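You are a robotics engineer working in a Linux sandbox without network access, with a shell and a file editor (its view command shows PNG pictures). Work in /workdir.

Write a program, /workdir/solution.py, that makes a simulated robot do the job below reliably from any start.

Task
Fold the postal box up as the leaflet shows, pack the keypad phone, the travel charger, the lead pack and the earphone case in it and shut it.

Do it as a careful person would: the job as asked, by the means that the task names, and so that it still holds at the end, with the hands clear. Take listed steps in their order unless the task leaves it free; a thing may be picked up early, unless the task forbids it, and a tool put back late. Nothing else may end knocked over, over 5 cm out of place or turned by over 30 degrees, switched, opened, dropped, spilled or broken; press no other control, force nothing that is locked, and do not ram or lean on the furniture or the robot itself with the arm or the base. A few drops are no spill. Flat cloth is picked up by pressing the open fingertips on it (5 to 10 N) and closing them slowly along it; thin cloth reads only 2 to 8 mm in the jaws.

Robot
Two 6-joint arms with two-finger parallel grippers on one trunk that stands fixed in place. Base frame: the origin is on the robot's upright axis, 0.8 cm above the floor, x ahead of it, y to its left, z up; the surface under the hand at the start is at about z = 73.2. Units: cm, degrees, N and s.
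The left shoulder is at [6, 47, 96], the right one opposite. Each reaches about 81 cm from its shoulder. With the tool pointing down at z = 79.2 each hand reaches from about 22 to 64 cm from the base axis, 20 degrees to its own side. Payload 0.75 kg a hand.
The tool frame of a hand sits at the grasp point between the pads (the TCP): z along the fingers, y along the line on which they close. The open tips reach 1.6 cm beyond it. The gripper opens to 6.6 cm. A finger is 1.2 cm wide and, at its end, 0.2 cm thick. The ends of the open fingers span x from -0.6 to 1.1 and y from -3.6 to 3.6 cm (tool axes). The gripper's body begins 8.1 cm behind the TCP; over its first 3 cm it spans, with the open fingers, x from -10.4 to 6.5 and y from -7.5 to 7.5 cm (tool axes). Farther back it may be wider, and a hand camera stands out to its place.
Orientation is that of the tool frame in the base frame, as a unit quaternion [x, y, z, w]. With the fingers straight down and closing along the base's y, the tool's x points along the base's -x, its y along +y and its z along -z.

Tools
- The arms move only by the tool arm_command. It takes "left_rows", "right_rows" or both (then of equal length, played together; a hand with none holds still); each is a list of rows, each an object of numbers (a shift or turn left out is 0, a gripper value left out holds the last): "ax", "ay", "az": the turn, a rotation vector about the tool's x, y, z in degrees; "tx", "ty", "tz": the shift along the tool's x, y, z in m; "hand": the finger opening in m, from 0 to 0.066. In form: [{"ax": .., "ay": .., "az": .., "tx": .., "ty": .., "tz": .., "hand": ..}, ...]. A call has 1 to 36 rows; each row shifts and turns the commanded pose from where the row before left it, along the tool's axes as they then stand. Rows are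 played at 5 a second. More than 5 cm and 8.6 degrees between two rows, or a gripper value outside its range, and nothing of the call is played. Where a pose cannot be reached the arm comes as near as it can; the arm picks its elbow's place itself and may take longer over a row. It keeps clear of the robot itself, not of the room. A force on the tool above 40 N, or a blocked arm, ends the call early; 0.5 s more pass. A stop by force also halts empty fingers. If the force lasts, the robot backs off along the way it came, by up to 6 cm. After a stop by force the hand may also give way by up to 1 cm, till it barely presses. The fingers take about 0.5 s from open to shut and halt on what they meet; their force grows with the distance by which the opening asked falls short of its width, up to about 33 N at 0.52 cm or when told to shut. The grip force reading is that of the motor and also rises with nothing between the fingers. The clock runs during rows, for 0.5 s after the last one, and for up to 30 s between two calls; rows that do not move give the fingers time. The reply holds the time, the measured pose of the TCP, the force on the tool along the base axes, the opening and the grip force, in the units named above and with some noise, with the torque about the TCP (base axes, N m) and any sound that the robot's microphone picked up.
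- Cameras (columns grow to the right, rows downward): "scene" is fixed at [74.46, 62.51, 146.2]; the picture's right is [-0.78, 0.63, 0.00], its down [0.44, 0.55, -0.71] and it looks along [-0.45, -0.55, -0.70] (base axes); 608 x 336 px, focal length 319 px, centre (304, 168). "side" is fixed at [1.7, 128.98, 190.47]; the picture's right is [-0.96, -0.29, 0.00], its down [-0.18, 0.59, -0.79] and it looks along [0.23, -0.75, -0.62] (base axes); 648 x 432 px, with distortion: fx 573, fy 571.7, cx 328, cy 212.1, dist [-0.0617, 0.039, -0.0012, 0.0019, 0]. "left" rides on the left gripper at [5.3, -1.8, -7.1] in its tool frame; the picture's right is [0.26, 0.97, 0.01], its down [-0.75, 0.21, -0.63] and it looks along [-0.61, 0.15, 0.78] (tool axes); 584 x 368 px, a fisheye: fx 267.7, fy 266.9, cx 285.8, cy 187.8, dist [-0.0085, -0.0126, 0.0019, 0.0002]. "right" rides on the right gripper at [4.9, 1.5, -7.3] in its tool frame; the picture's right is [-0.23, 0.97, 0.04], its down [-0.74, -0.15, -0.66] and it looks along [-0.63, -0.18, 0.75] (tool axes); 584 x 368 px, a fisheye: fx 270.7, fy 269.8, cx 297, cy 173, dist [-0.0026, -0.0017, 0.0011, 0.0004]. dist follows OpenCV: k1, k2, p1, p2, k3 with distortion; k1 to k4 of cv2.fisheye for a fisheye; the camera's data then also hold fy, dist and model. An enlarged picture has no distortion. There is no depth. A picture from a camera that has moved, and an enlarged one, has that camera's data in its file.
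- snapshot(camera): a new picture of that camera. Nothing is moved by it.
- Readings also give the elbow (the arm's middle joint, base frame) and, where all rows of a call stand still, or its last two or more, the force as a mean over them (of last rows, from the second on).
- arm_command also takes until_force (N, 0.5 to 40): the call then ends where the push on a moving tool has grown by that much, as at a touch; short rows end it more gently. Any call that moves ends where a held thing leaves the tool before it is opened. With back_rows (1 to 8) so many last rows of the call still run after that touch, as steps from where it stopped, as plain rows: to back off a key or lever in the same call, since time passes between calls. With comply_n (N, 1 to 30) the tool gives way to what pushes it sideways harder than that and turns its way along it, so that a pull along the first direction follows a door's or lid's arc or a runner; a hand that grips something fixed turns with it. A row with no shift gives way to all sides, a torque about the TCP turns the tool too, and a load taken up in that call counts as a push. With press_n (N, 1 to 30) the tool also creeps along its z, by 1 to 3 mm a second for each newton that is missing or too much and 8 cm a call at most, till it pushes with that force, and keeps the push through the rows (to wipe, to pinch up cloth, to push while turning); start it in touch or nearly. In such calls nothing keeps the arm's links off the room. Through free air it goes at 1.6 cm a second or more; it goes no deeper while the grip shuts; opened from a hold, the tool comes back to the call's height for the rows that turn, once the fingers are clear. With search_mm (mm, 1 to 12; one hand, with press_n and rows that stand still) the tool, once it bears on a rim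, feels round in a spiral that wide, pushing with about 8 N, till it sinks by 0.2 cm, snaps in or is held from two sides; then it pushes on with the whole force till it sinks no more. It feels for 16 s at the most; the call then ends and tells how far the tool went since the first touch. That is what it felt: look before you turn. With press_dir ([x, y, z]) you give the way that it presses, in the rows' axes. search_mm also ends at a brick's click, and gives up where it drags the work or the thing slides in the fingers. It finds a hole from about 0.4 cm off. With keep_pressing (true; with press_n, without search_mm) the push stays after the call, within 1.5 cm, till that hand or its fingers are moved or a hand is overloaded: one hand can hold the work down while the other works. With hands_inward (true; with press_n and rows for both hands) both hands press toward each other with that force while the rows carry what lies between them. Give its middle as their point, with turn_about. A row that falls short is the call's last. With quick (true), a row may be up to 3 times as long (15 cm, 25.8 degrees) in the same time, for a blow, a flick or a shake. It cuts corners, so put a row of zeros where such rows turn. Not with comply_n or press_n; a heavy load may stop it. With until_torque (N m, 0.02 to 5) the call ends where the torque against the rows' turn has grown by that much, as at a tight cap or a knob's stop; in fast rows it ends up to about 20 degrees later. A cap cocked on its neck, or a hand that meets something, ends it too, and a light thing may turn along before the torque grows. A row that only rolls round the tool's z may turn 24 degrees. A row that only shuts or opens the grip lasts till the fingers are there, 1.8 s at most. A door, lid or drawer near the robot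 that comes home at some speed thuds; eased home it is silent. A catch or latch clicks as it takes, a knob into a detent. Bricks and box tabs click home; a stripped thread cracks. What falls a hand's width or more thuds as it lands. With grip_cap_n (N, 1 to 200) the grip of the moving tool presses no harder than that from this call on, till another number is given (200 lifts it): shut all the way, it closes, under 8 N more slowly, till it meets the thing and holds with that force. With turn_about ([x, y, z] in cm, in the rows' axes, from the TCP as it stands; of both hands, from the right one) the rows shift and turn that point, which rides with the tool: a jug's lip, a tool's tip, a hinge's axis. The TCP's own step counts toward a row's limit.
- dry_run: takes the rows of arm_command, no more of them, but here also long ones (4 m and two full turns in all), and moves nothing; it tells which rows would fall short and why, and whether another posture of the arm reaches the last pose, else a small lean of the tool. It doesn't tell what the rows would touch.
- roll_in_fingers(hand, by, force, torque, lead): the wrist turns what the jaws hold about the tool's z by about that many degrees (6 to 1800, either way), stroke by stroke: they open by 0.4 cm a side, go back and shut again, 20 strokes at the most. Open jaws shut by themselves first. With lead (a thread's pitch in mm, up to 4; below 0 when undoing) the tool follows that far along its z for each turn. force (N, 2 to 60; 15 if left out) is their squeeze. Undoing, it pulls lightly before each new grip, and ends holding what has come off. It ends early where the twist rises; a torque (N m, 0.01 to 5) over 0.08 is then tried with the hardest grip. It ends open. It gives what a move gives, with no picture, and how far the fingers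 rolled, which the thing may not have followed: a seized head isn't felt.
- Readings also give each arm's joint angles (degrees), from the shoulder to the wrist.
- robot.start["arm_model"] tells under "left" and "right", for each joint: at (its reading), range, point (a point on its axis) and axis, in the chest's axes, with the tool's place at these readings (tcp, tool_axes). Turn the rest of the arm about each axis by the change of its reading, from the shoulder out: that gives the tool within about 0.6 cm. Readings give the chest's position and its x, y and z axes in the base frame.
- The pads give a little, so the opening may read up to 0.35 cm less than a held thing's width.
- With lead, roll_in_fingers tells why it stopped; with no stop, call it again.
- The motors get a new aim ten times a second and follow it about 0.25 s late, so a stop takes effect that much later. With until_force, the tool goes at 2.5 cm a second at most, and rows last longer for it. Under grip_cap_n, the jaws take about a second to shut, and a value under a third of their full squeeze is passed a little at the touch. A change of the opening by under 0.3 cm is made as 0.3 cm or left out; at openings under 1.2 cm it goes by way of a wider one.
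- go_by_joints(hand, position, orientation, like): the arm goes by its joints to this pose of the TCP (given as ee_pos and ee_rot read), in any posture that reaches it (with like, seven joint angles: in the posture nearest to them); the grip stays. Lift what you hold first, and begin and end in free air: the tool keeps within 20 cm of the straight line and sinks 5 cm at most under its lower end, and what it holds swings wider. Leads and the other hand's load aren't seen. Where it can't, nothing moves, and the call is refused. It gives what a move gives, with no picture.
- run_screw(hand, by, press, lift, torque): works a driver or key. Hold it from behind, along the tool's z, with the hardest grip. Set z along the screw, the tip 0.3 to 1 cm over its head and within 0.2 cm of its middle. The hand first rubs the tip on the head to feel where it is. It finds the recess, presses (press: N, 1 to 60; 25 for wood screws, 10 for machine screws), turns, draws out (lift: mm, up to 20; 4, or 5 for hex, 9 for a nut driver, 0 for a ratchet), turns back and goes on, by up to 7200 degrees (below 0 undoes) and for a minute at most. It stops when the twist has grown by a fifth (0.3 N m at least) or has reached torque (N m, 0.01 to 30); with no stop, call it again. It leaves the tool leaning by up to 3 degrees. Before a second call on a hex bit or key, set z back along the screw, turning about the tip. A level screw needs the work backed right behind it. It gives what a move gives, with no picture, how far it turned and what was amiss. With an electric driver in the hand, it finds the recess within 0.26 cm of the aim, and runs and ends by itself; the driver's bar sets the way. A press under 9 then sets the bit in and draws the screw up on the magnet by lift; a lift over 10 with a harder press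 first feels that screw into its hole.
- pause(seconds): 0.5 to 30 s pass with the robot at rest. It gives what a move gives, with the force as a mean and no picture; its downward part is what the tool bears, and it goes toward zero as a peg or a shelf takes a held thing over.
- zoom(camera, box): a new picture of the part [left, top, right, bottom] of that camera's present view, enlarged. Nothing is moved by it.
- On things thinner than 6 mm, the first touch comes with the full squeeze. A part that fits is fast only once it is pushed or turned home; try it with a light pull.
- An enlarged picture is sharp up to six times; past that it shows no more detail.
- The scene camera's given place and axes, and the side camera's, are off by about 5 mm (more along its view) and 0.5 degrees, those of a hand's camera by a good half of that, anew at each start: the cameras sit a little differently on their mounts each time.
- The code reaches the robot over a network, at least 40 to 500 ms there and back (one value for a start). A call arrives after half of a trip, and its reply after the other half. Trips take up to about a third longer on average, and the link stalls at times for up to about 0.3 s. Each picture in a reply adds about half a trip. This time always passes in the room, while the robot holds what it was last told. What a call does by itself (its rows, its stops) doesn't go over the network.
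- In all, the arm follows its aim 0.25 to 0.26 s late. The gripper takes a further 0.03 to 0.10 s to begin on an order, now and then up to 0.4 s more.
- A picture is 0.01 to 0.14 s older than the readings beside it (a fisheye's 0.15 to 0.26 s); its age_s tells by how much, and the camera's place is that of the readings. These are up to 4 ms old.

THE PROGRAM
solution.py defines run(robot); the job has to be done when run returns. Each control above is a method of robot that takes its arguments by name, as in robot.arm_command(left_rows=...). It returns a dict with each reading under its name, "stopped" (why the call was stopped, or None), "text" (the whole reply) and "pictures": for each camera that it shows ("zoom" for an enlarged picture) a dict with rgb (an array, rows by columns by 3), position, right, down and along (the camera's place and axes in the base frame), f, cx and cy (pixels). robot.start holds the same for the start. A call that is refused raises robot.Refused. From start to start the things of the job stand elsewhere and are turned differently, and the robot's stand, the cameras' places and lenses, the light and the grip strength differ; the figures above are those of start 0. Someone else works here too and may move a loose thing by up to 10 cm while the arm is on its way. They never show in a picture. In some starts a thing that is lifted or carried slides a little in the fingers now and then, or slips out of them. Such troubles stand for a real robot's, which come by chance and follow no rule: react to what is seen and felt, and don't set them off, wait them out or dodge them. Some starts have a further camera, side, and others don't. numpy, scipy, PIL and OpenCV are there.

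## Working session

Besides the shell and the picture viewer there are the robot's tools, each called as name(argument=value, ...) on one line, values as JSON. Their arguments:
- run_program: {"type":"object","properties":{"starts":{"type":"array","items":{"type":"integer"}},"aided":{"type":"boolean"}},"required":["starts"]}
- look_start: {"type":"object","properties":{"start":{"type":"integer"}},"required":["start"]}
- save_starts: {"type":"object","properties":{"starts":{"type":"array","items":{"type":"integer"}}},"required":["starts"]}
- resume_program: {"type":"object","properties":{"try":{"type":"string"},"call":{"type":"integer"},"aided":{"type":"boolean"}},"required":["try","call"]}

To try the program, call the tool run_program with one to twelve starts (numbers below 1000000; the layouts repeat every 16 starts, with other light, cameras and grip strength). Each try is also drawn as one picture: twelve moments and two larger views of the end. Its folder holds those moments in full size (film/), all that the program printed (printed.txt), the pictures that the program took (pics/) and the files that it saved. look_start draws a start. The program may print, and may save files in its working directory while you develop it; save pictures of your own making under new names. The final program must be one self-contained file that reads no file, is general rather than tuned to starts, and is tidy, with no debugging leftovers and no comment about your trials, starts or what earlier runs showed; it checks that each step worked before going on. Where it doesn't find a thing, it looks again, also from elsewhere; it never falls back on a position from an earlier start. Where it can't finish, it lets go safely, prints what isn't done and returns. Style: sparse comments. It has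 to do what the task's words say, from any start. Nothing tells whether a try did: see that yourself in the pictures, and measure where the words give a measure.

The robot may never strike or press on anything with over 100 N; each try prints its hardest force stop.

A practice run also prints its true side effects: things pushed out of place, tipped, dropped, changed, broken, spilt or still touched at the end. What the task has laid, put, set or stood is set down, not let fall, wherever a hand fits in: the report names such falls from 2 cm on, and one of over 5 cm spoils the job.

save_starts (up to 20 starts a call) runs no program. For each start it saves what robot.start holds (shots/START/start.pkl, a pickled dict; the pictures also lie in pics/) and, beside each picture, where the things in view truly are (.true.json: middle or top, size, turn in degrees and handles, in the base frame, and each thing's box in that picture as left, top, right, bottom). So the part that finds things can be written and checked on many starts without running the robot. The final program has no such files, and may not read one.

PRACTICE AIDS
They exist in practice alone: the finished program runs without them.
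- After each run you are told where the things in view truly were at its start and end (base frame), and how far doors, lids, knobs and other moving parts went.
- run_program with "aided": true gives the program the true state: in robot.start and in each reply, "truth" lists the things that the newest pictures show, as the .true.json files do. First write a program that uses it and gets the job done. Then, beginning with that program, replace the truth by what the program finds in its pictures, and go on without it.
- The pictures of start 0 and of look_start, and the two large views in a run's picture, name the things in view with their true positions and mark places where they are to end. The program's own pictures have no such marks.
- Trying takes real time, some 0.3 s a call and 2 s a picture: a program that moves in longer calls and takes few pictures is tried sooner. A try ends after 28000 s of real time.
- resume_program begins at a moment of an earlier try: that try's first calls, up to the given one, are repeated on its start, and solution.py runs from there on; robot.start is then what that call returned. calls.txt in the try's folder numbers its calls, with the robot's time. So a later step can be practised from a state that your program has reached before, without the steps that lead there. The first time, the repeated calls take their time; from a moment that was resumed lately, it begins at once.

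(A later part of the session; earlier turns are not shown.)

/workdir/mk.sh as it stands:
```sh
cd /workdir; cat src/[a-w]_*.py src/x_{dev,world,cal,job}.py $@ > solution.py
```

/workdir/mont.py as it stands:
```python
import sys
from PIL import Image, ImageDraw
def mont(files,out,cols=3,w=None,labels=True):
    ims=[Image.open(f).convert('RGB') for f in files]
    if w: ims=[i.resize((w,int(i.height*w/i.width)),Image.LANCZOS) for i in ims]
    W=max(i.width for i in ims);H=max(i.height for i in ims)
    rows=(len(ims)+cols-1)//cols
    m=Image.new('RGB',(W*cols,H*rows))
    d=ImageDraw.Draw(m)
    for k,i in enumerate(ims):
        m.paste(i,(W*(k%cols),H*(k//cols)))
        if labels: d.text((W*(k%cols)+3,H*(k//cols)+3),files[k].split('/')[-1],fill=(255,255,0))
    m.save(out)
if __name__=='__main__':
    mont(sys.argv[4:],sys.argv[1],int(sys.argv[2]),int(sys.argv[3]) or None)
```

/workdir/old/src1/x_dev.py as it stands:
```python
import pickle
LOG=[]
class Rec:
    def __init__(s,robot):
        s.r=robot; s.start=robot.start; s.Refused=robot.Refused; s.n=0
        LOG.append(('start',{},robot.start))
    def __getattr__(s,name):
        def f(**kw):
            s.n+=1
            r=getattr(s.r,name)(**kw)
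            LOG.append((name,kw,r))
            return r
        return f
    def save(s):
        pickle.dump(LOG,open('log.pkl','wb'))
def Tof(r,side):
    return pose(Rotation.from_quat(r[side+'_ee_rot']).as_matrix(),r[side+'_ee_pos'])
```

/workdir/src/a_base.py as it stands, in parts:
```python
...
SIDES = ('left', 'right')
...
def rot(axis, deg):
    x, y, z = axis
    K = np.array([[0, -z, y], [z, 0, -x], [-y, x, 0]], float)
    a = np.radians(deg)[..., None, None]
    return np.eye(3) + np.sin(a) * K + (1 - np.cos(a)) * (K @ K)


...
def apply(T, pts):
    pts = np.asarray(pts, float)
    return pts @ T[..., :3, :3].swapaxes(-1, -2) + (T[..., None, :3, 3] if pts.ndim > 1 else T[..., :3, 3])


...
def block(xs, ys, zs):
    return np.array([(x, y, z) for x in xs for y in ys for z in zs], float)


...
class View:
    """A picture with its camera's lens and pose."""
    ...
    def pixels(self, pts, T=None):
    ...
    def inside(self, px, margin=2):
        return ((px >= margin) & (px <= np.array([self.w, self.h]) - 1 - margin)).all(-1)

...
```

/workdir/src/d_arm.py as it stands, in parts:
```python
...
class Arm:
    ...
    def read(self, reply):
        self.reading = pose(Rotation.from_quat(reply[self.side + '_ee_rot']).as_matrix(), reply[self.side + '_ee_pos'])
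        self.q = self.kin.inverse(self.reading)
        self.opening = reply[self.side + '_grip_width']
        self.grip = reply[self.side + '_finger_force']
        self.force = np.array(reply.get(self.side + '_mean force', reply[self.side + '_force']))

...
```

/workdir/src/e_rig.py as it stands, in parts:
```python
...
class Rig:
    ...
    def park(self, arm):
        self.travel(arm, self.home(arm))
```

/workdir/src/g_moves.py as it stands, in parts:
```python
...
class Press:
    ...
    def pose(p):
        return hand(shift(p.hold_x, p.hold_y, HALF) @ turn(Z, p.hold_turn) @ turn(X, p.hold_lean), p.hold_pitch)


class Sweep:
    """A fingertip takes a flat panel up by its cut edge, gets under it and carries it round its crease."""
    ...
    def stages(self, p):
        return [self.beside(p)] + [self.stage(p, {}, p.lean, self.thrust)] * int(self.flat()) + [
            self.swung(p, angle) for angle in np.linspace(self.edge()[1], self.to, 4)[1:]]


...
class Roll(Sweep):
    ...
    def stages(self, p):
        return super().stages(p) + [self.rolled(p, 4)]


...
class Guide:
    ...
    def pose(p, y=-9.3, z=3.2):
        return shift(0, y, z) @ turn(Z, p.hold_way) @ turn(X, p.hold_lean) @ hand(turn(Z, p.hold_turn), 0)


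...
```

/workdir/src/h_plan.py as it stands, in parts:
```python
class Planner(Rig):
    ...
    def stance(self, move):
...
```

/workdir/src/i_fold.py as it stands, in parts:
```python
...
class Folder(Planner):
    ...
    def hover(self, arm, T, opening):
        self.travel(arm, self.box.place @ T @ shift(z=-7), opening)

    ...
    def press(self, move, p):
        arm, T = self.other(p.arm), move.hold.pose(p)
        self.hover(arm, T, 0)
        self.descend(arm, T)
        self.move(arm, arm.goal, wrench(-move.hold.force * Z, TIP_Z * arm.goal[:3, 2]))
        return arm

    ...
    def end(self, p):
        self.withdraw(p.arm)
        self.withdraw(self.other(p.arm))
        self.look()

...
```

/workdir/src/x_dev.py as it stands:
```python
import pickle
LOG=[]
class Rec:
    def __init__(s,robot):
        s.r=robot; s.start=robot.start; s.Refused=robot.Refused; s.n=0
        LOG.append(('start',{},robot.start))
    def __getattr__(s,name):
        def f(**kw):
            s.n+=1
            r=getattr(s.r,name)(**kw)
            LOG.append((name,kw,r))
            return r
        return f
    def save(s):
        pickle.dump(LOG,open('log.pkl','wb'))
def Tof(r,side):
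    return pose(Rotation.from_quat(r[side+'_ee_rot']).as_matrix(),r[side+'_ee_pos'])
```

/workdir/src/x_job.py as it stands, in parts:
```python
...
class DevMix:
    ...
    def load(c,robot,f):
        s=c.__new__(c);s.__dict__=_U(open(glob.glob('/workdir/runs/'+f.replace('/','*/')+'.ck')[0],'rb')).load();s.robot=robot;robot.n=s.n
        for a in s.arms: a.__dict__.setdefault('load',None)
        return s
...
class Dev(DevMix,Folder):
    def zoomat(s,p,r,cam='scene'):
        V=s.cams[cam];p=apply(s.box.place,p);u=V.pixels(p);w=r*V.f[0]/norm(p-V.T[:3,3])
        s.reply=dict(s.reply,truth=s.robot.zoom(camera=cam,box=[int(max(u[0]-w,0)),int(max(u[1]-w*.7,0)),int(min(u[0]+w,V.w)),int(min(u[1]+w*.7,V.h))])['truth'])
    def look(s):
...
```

View /tmp/o.png

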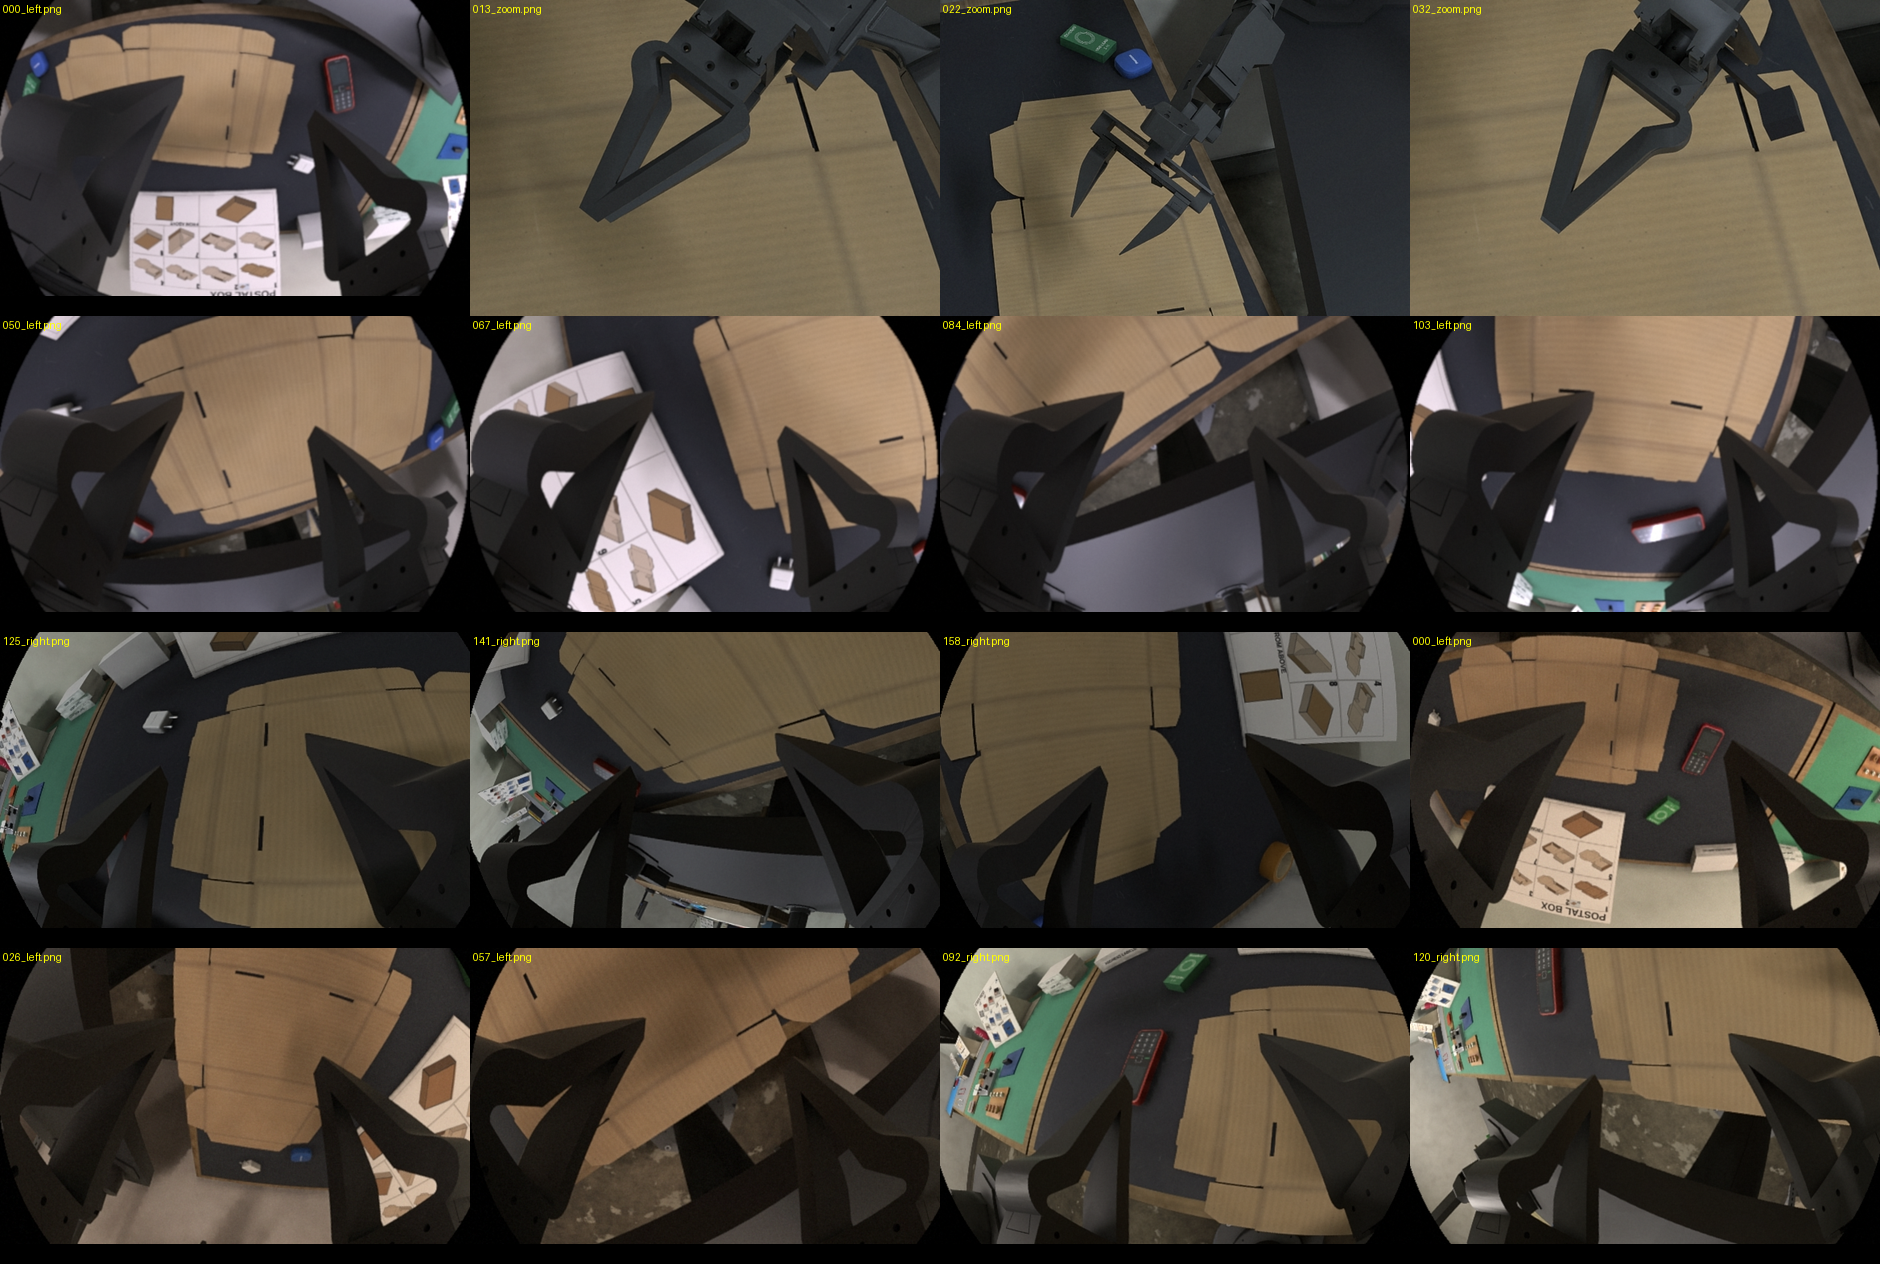

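```bash
cd /workdir && cat > /tmp/m.py <<'E'
def main(robot):
    J=Dev.load(robot,'060/a');J.focus=((0,10,0),28)
    def shots():
        J.look()
        for c in SIDES: robot.snapshot(camera=c)
    shots();J.zoomat(*J.focus,'side')
    for mv in (Sweep(J.box,'flap',lid2,125),Sweep(J.box,'wing+',lid,125)):
        p=J.stance(mv);J.press(mv,p);J.hover(p.arm,*mv.stages(p)[0][:2]);shots();J.end(p)
    for a in J.arms: J.park(a)
    shots()
E
bash mk.sh /tmp/m.py
```

```text
(no output)
```

resume_program(try="060_start6", call=529, aided=true)

```text
start 6: the program ran to its end; ended at 952 s after 35 calls; force stops 0; side effects: none; picture: runs/067_start6/film.png
truly, at the start (base frame, cm): postal box middle [42.6, 4.8, 75.0], turned -170.0 degrees; keypad phone middle [28.9, 32.0, 75.7], turned 128.0 degrees; postal box inside top [42.6, 4.6, 75.1], turned -170.0 degrees; travel charger middle [50.0, 32.9, 75.8], turned 174.0 degrees; lead pack middle [46.4, -41.3, 75.8], turned -123.0 degrees; earphone case middle [38.7, -36.0, 75.8], turned -59.0 degrees; postal box right front ear middle [27.2, 13.6, 75.0], turned to -0.0 degrees (shut 90.0, open 0.0); postal box right lid wing middle [33.9, -19.1, 75.0], turned to 0.0 degrees (shut 90.0, open 0.0); postal box right side middle [29.1, 2.5, 75.0], turned to 0.0 degrees (shut 90.0, open 0.0); postal box right back ear middle [31.0, -8.4, 75.0], turned to 0.0 degrees (shut 90.0, open 0.0); postal box front wall middle [40.7, 15.7, 75.0], turned to -0.0 degrees (shut 90.0, open 0.0); postal box wall top middle [40.2, 18.5, 75.0], turned to -0.0 degrees (shut 90.0, open 0.0); postal box lid middle [46.2, -16.6, 75.0], turned to 0.0 degrees (shut 90.0, open 0.0); postal box inner wall middle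 [39.7, 21.2, 75.0], turned to -0.0 degrees (shut 90.0, open 0.0); postal box back wall middle [44.4, -6.2, 75.0], turned to -0.0 degrees (shut 90.0, open 0.0); postal box lid flap middle [48.0, -26.6, 75.0], turned to 0.0 degrees (shut 90.0, open 0.0)
truly, at the end (base frame, cm): postal box middle [44.4, 14.4, 75.0], turned 177.0 degrees; keypad phone middle [28.9, 32.0, 75.7], turned 128.0 degrees; postal box inside top [44.4, 14.2, 75.1], turned 177.0 degrees; travel charger middle [50.0, 32.9, 75.8], turned 174.0 degrees; lead pack middle [46.4, -41.3, 75.8], turned -123.0 degrees; earphone case middle [34.9, -39.3, 75.8], turned -60.0 degrees; postal box right front ear middle [36.8, 23.2, 77.4], turned to 89.6 degrees (shut 90.0, open 0.0); postal box wall top middle [44.9, 22.7, 79.9], turned to 84.2 degrees (shut 90.0, open 0.0); postal box front wall middle [44.9, 23.1, 77.4], turned to 89.4 degrees (shut 90.0, open 0.0); postal box inner wall middle [44.9, 22.3, 77.5], turned to 94.9 degrees (shut 90.0, open 0.0); postal box right side middle [33.4, 15.0, 77.4], turned to 91.4 degrees (shut 90.0, open 0.0); postal box lid flap middle [42.6, -16.7, 76.6], turned to 52.0 degrees (shut 90.0, open 0.0); postal box right lid wing middle [32.5, -7.0, 76.9], turned to 91.2 degrees (shut 90.0, open 0.0); postal box right back ear middle [35.6, 6.3, 77.4], turned to 84.6 degrees (shut 90.0, open 0.0); postal box lid middle [43.2, -7.3, 75.0], turned to 0.0 degrees (shut 90.0, open 0.0); postal box left side middle [55.6, 13.7, 77.4], turned to 89.9 degrees (shut 90.0, open 0.0)
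truly, parts that move: postal box right front ear turns from 90 (shut) to 0 (open) degrees: -0 at the start, -0 to 89.6 on the way, 89.6 at the end; postal box right lid wing turns from 90 (shut) to 0 (open) degrees: 0 at the start, 0 to 91.2 on the way, 91.2 at the end; postal box right side turns from 90 (shut) to 0 (open) degrees: 0 at the start, 0 to 91.4 on the way, 91.4 at the end; postal box right back ear turns from 90 (shut) to 0 (open) degrees: 0 at the start, 0 to 84.6 on the way, 84.6 at the end; postal box front wall turns from 90 (shut) to 0 (open) degrees: -0 at the start, -0 to 89.4 on the way, 89.4 at the end; postal box wall top turns from 90 (shut) to 0 (open) degrees: -0 at the start, -0 to 84.2 on the way, 84.2 at the end; postal box lid turns from 90 (shut) to 0 (open) degrees: 0 at the start, 0 to 0 on the way, 0 at the end; postal box inner wall turns from 90 (shut) to 0 (open) degrees: -0 at the start, -0 to 94.9 on the way, 94.9 at the end
```

save_starts(starts=[49,50,51,52,53,54,55,56,57,58,59,60,61,62,63,33,35,37,38,39])

```text
shots/49: start.pkl, pics/000_scene.true.json, pics/000_right.true.json, pics/000_left.true.json, pics/000_side.true.json
shots/50: start.pkl, pics/000_scene.true.json, pics/000_right.true.json, pics/000_left.true.json, pics/000_side.true.json
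shots/51: start.pkl, pics/000_scene.true.json, pics/000_right.true.json, pics/000_left.true.json, pics/000_side.true.json
shots/52: start.pkl, pics/000_scene.true.json, pics/000_right.true.json, pics/000_left.true.json, pics/000_side.true.json
shots/53: start.pkl, pics/000_scene.true.json, pics/000_right.true.json, pics/000_left.true.json, pics/000_side.true.json
shots/54: start.pkl, pics/000_scene.true.json, pics/000_right.true.json, pics/000_left.true.json, pics/000_side.true.json
shots/55: start.pkl, pics/000_scene.true.json, pics/000_right.true.json, pics/000_left.true.json, pics/000_side.true.json
shots/56: start.pkl, pics/000_scene.true.json, pics/000_right.true.json, pics/000_left.true.json, pics/000_side.true.json
shots/57: start.pkl, pics/000_scene.true.json, pics/000_right.true.json, pics/000_left.true.json, pics/000_side.true.json
shots/58: start.pkl, pics/000_scene.true.json, pics/000_right.true.json, pics/000_left.true.json, pics/000_side.true.json
shots/59: start.pkl, pics/000_scene.true.json, pics/000_right.true.json, pics/000_left.true.json, pics/000_side.true.json
shots/60: start.pkl, pics/000_scene.true.json, pics/000_right.true.json, pics/000_left.true.json, pics/000_side.true.json
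shots/61: start.pkl, pics/000_scene.true.json, pics/000_right.true.json, pics/000_left.true.json, pics/000_side.true.json
shots/62: start.pkl, pics/000_scene.true.json, pics/000_right.true.json, pics/000_left.true.json, pics/000_side.true.json
shots/63: start.pkl, pics/000_scene.true.json, pics/000_right.true.json, pics/000_left.true.json, pics/000_side.true.json
shots/33: start.pkl, pics/000_scene.true.json, pics/000_right.true.json, pics/000_left.true.json, pics/000_side.true.json
shots/35: start.pkl, pics/000_scene.true.json, pics/000_right.true.json, pics/000_left.true.json, pics/000_side.true.json
shots/37: start.pkl, pics/000_scene.true.json, pics/000_right.true.json, pics/000_left.true.json, pics/000_side.true.json
shots/38: start.pkl, pics/000_scene.true.json, pics/000_right.true.json, pics/000_left.true.json, pics/000_side.true.json
shots/39: start.pkl, pics/000_scene.true.json, pics/000_right.true.json, pics/000_left.true.json, pics/000_side.true.json
```

```bash
cd /workdir && ls runs/067*/pics/*.png; python mont.py /tmp/o.png 3 0 $(ls runs/067*/pics/*.png | grep -v zoom | head -6) $(ls runs/067*/pics/*zoom.png | head -2); cat $(ls runs/067*/pics/*zoom.json | head -1) $(ls runs/067*/pics/*left.json | head -1) | tr -d ' \n'; cat shots/6/pics/000_scene.json | tr -d ' \n'
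python - <<'E'
import json,glob
from collections import defaultdict
D=defaultdict(dict)
for f in glob.glob('shots/*/pics/000_*.true.json'):
    T=json.load(open(f));T=T if isinstance(T,list) else T['things'];s=int(f.split('/')[1])
    for t in T:
        if not t['name'].startswith('postal'): D[s%16,t['name']][s]=(tuple(t['centre'][:2]),tuple(t['size']),t['yaw'],t['tilt'])
print()
print([ (k,set(v.values())) for k,v in sorted(D.items()) if len(set(v.values()))>1][:5], {x[3] for v in D.values() for x in v.values()})
E
```

```text
runs/067_start6/pics/594_zoom.png
runs/067_start6/pics/595_zoom.png
runs/067_start6/pics/596_left.png
runs/067_start6/pics/597_right.png
runs/067_start6/pics/598_zoom.png
runs/067_start6/pics/606_zoom.png
runs/067_start6/pics/607_left.png
runs/067_start6/pics/608_right.png
runs/067_start6/pics/611_zoom.png
runs/067_start6/pics/619_zoom.png
runs/067_start6/pics/620_left.png
runs/067_start6/pics/621_right.png
runs/067_start6/pics/624_zoom.png
runs/067_start6/pics/628_zoom.png
runs/067_start6/pics/629_left.png
runs/067_start6/pics/630_right.png
{"position":[-28.22,31.74,144.11],"right":[-0.528,-0.8492,0.0],"down":[-0.5245,0.3261,-0.7865],"along":[0.6679,-0.4153,-0.6176],"f":1157.4,"cx":391.8,"cy":112.8,"age_s":0.106}{"position":[31.43,-7.91,94.3],"right":[-0.9469,-0.138,-0.2903],"down":[-0.2573,0.8669,0.4269],"along":[0.1928,0.4789,-0.8564],"f":263.9,"cx":288.1,"cy":190.4,"fy":263.1,"dist":[0.0017,-0.0135,0.002,0.0012],"model":"fisheye","age_s":0.191}{"position":[-28.22,31.74,144.11],"right":[-0.528,-0.8492,0.0],"down":[-0.5245,0.3261,-0.7865],"along":[0.6679,-0.4153,-0.6176],"f":461.6,"cx":304.0,"cy":168.0,"age_s":0.088}
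[((1, 'earphone case'), {((67.6, -35.5), (4.8, 5.3, 1.9), -66.0, 0), ((67.6, -35.4), (4.8, 5.3, 1.9), -66.0, 0)}), ((1, 'keypad phone'), {((52.5, -42.3), (4.7, 11.0, 1.6), -91.0, 0), ((52.6, -42.3), (4.7, 11.0, 1.6), -91.0, 0)}), ((3, 'keypad phone'), {((59.2, 43.2), (5.0, 11.6, 1.7), -23.0, 0), ((59.1, 43.2), (5.0, 11.6, 1.7), -23.0, 0)}), ((3, 'lead pack'), {((44.7, 36.4), (4.2, 8.8, 2.0), 133.0, 0), ((44.8, 36.4), (4.2, 8.8, 2.0), 133.0, 0)}), ((5, 'earphone case'), {((64.8, -39.0), (4.7, 5.3, 2.1), -144.0, 0), ((64.8, -38.9), (4.7, 5.3, 2.1), -144.0, 0)})] {0}
```

View /tmp/o.png

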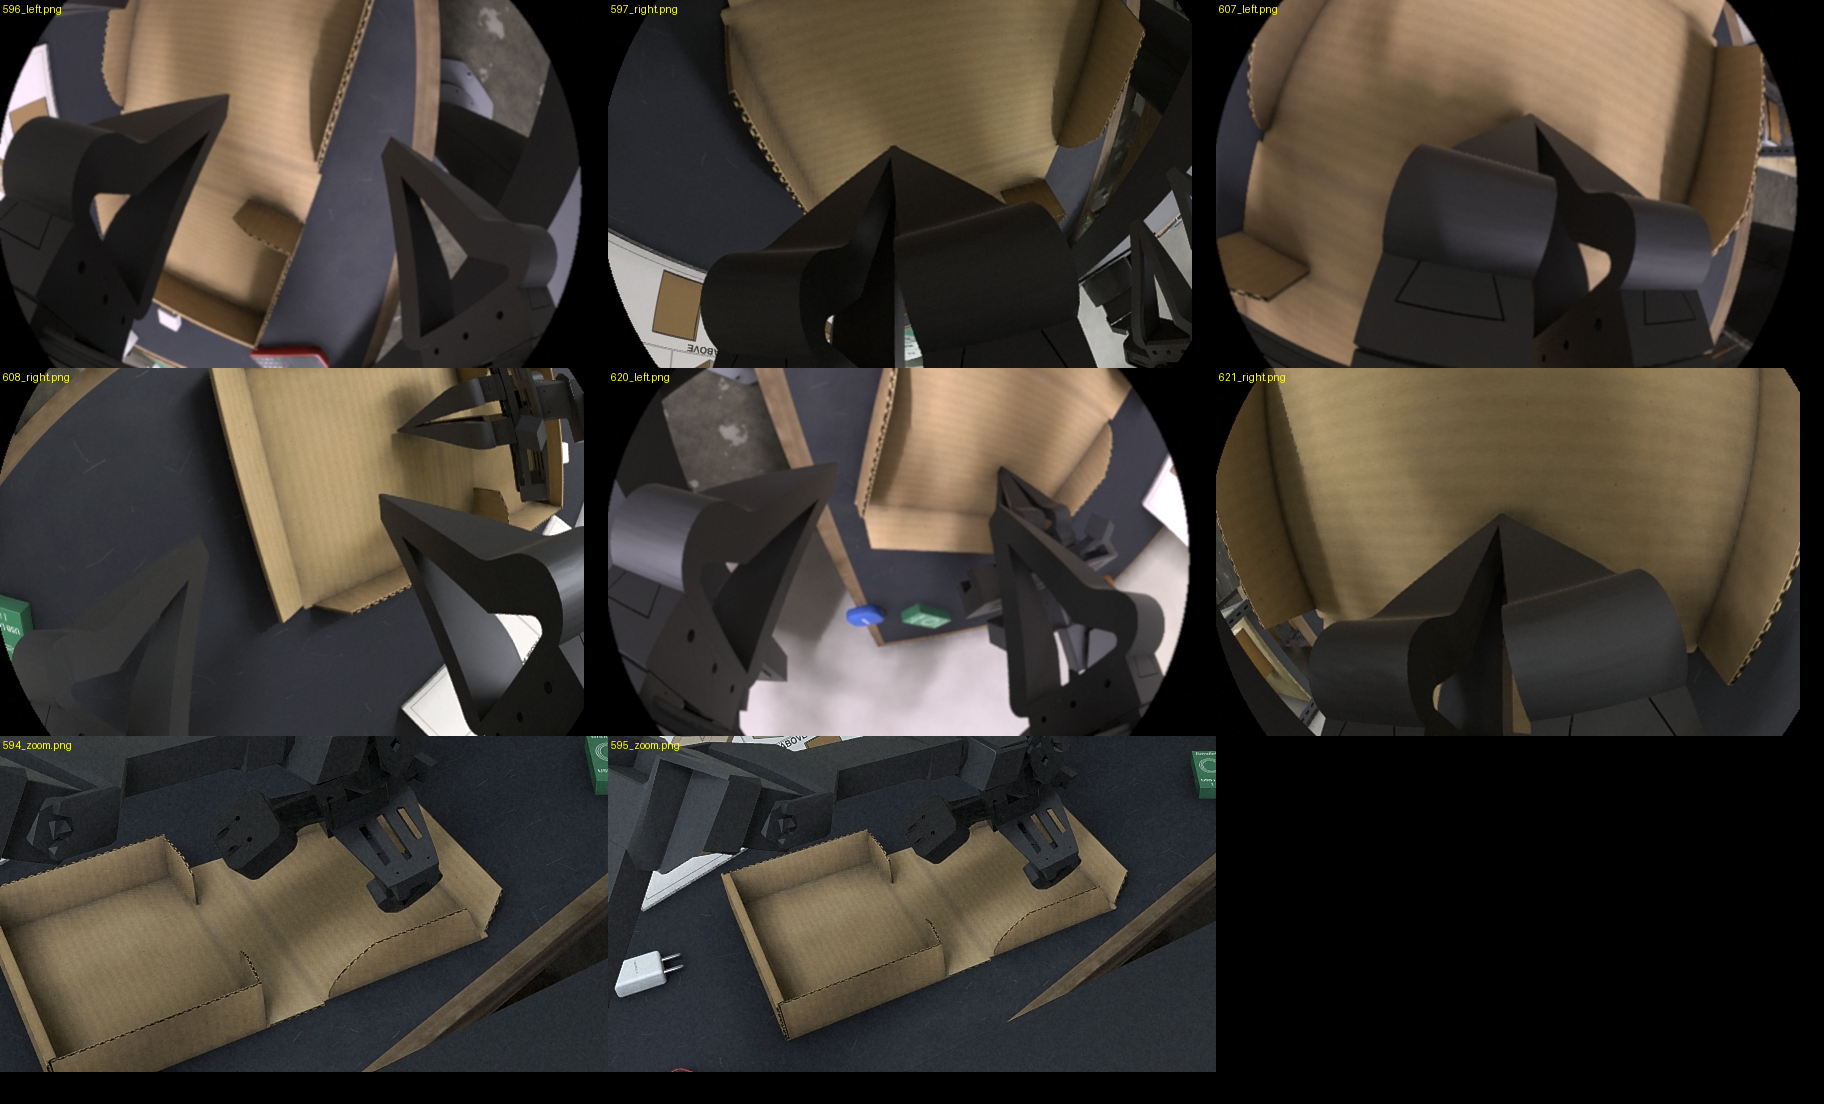

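```bash
cd /workdir && cat > lib.py <<'E'
import glob,json,pickle,sys,time,os
for _f in sorted(glob.glob('/workdir/src/[a-w]_*.py'))+['/workdir/src/x_dev.py']: exec(compile(open(_f).read(),_f,'exec'))
np.set_printoptions(precision=2,suppress=True,linewidth=200)
STARTS=sorted(int(d.split('/')[-1]) for d in glob.glob('/workdir/shots/*'))
def start(s): return pickle.load(open(f'/workdir/shots/{s}/start.pkl','rb'))
def truth(s):
    D={}
    for f in glob.glob(f'/workdir/shots/{s}/pics/000_*.true.json'):
        T=json.load(open(f));D.update({t['name']:t for t in (T if isinstance(T,list) else T['things'])})
    return D
def sheet(ims,cols,out='/tmp/o.png',scale=1):
    H=max(i.shape[0] for i in ims);W=max(i.shape[1] for i in ims);M=np.zeros((H*-(-len(ims)//cols),W*cols,3),np.uint8)
    for k,i in enumerate(ims):
        i=np.clip(i,0,255).astype(np.uint8);i=i if i.ndim==3 else i[...,None]
        M[H*(k//cols):H*(k//cols)+i.shape[0],W*(k%cols):W*(k%cols)+i.shape[1]]=i
    cv2.imwrite(out,cv2.resize(M,None,fx=scale,fy=scale,interpolation=cv2.INTER_AREA if scale<1 else cv2.INTER_NEAREST)[...,::-1])
E
cat > /tmp/t.py <<'E'
exec(open('/workdir/lib.py').read())
rows=[]
for s in STARTS:
    d=start(s);T=truth(s);b=T['postal box'];B=pose(rot(Z,b['yaw']),b['centre'])
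    for k,p in d['pictures'].items():
        V=View(p);im=cv2.GaussianBlur(V.rgb,(0,0),1)
        def col(P):
            u=V.pixels(P);ok=V.inside(u);u=u[ok].round().astype(int);return im[u[:,1],u[:,0]].astype(float)
        c=col(apply(B,block(np.linspace(-9,9,12),np.linspace(-14,29,25),[0])))
        if len(c)<100: continue
        c=c[c[:,0]>.6*np.percentile(c[:,0],90)];c=np.median(c,0)
        m=col(apply(B,block(np.linspace(-9,9,12),[-25,-28,40,43],[0])));m=np.median(m,0) if len(m)>10 else [np.nan]*3
        a=im.reshape(-1,3);w=np.median(a[a.min(1)>=np.percentile(a.min(1),98)],0)
        rows.append((s,k in SIDES,*c,*m,*w))
R=np.array(rows,float)
for h in (0,1):
  for n,i in (('card',2),('mat',5),('white',8)):
    c=R[R[:,1]==h][:,i:i+3];c=c[np.isfinite(c[:,0])];q=(0,3,50,97,100)
    print(h,n,'sum',np.percentile(c.sum(1),q),'chroma',np.percentile((c[:,0]-c[:,2])/(c.sum(1)+30),q),'R/G',np.percentile(c[:,0]/(c[:,1]+.1),q))
print(np.nanpercentile(R[:,5:8].sum(1)/R[:,2:5].sum(1),q),np.nanpercentile(R[:,8:11].sum(1)/R[:,2:5].sum(1),q))
E
python /tmp/t.py
```

```text
0 card sum [207.5  227.66 281.5  373.67 444.  ] chroma [0.06 0.1  0.14 0.2  0.22] R/G [1.05 1.1  1.19 1.32 1.37]
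0 mat sum [ 69.    86.   113.25 169.22 192.  ] chroma [-0.09 -0.06 -0.02  0.04  0.09] R/G [0.78 0.86 0.96 1.09 1.15]
0 white sum [372.   449.33 523.5  647.41 758.  ] chroma [-0.05 -0.02  0.03  0.08  0.1 ] R/G [0.91 0.93 1.02 1.12 1.14]
1 card sum [233.   257.   349.   435.92 474.  ] chroma [0.09 0.1  0.15 0.2  0.24] R/G [1.01 1.08 1.19 1.32 1.45]
1 mat sum [ 61.    85.12 132.   209.76 254.  ] chroma [-0.14 -0.08 -0.02  0.04  0.08] R/G [0.73 0.81 0.98 1.1  1.39]
1 white sum [405.   453.   595.   761.76 765.  ] chroma [-0.03 -0.01  0.02  0.08  0.12] R/G [0.91 0.93 1.02 1.12 1.19]
[0.24 0.29 0.4  0.52 0.61] [1.41 1.54 1.8  2.08 2.59]
```

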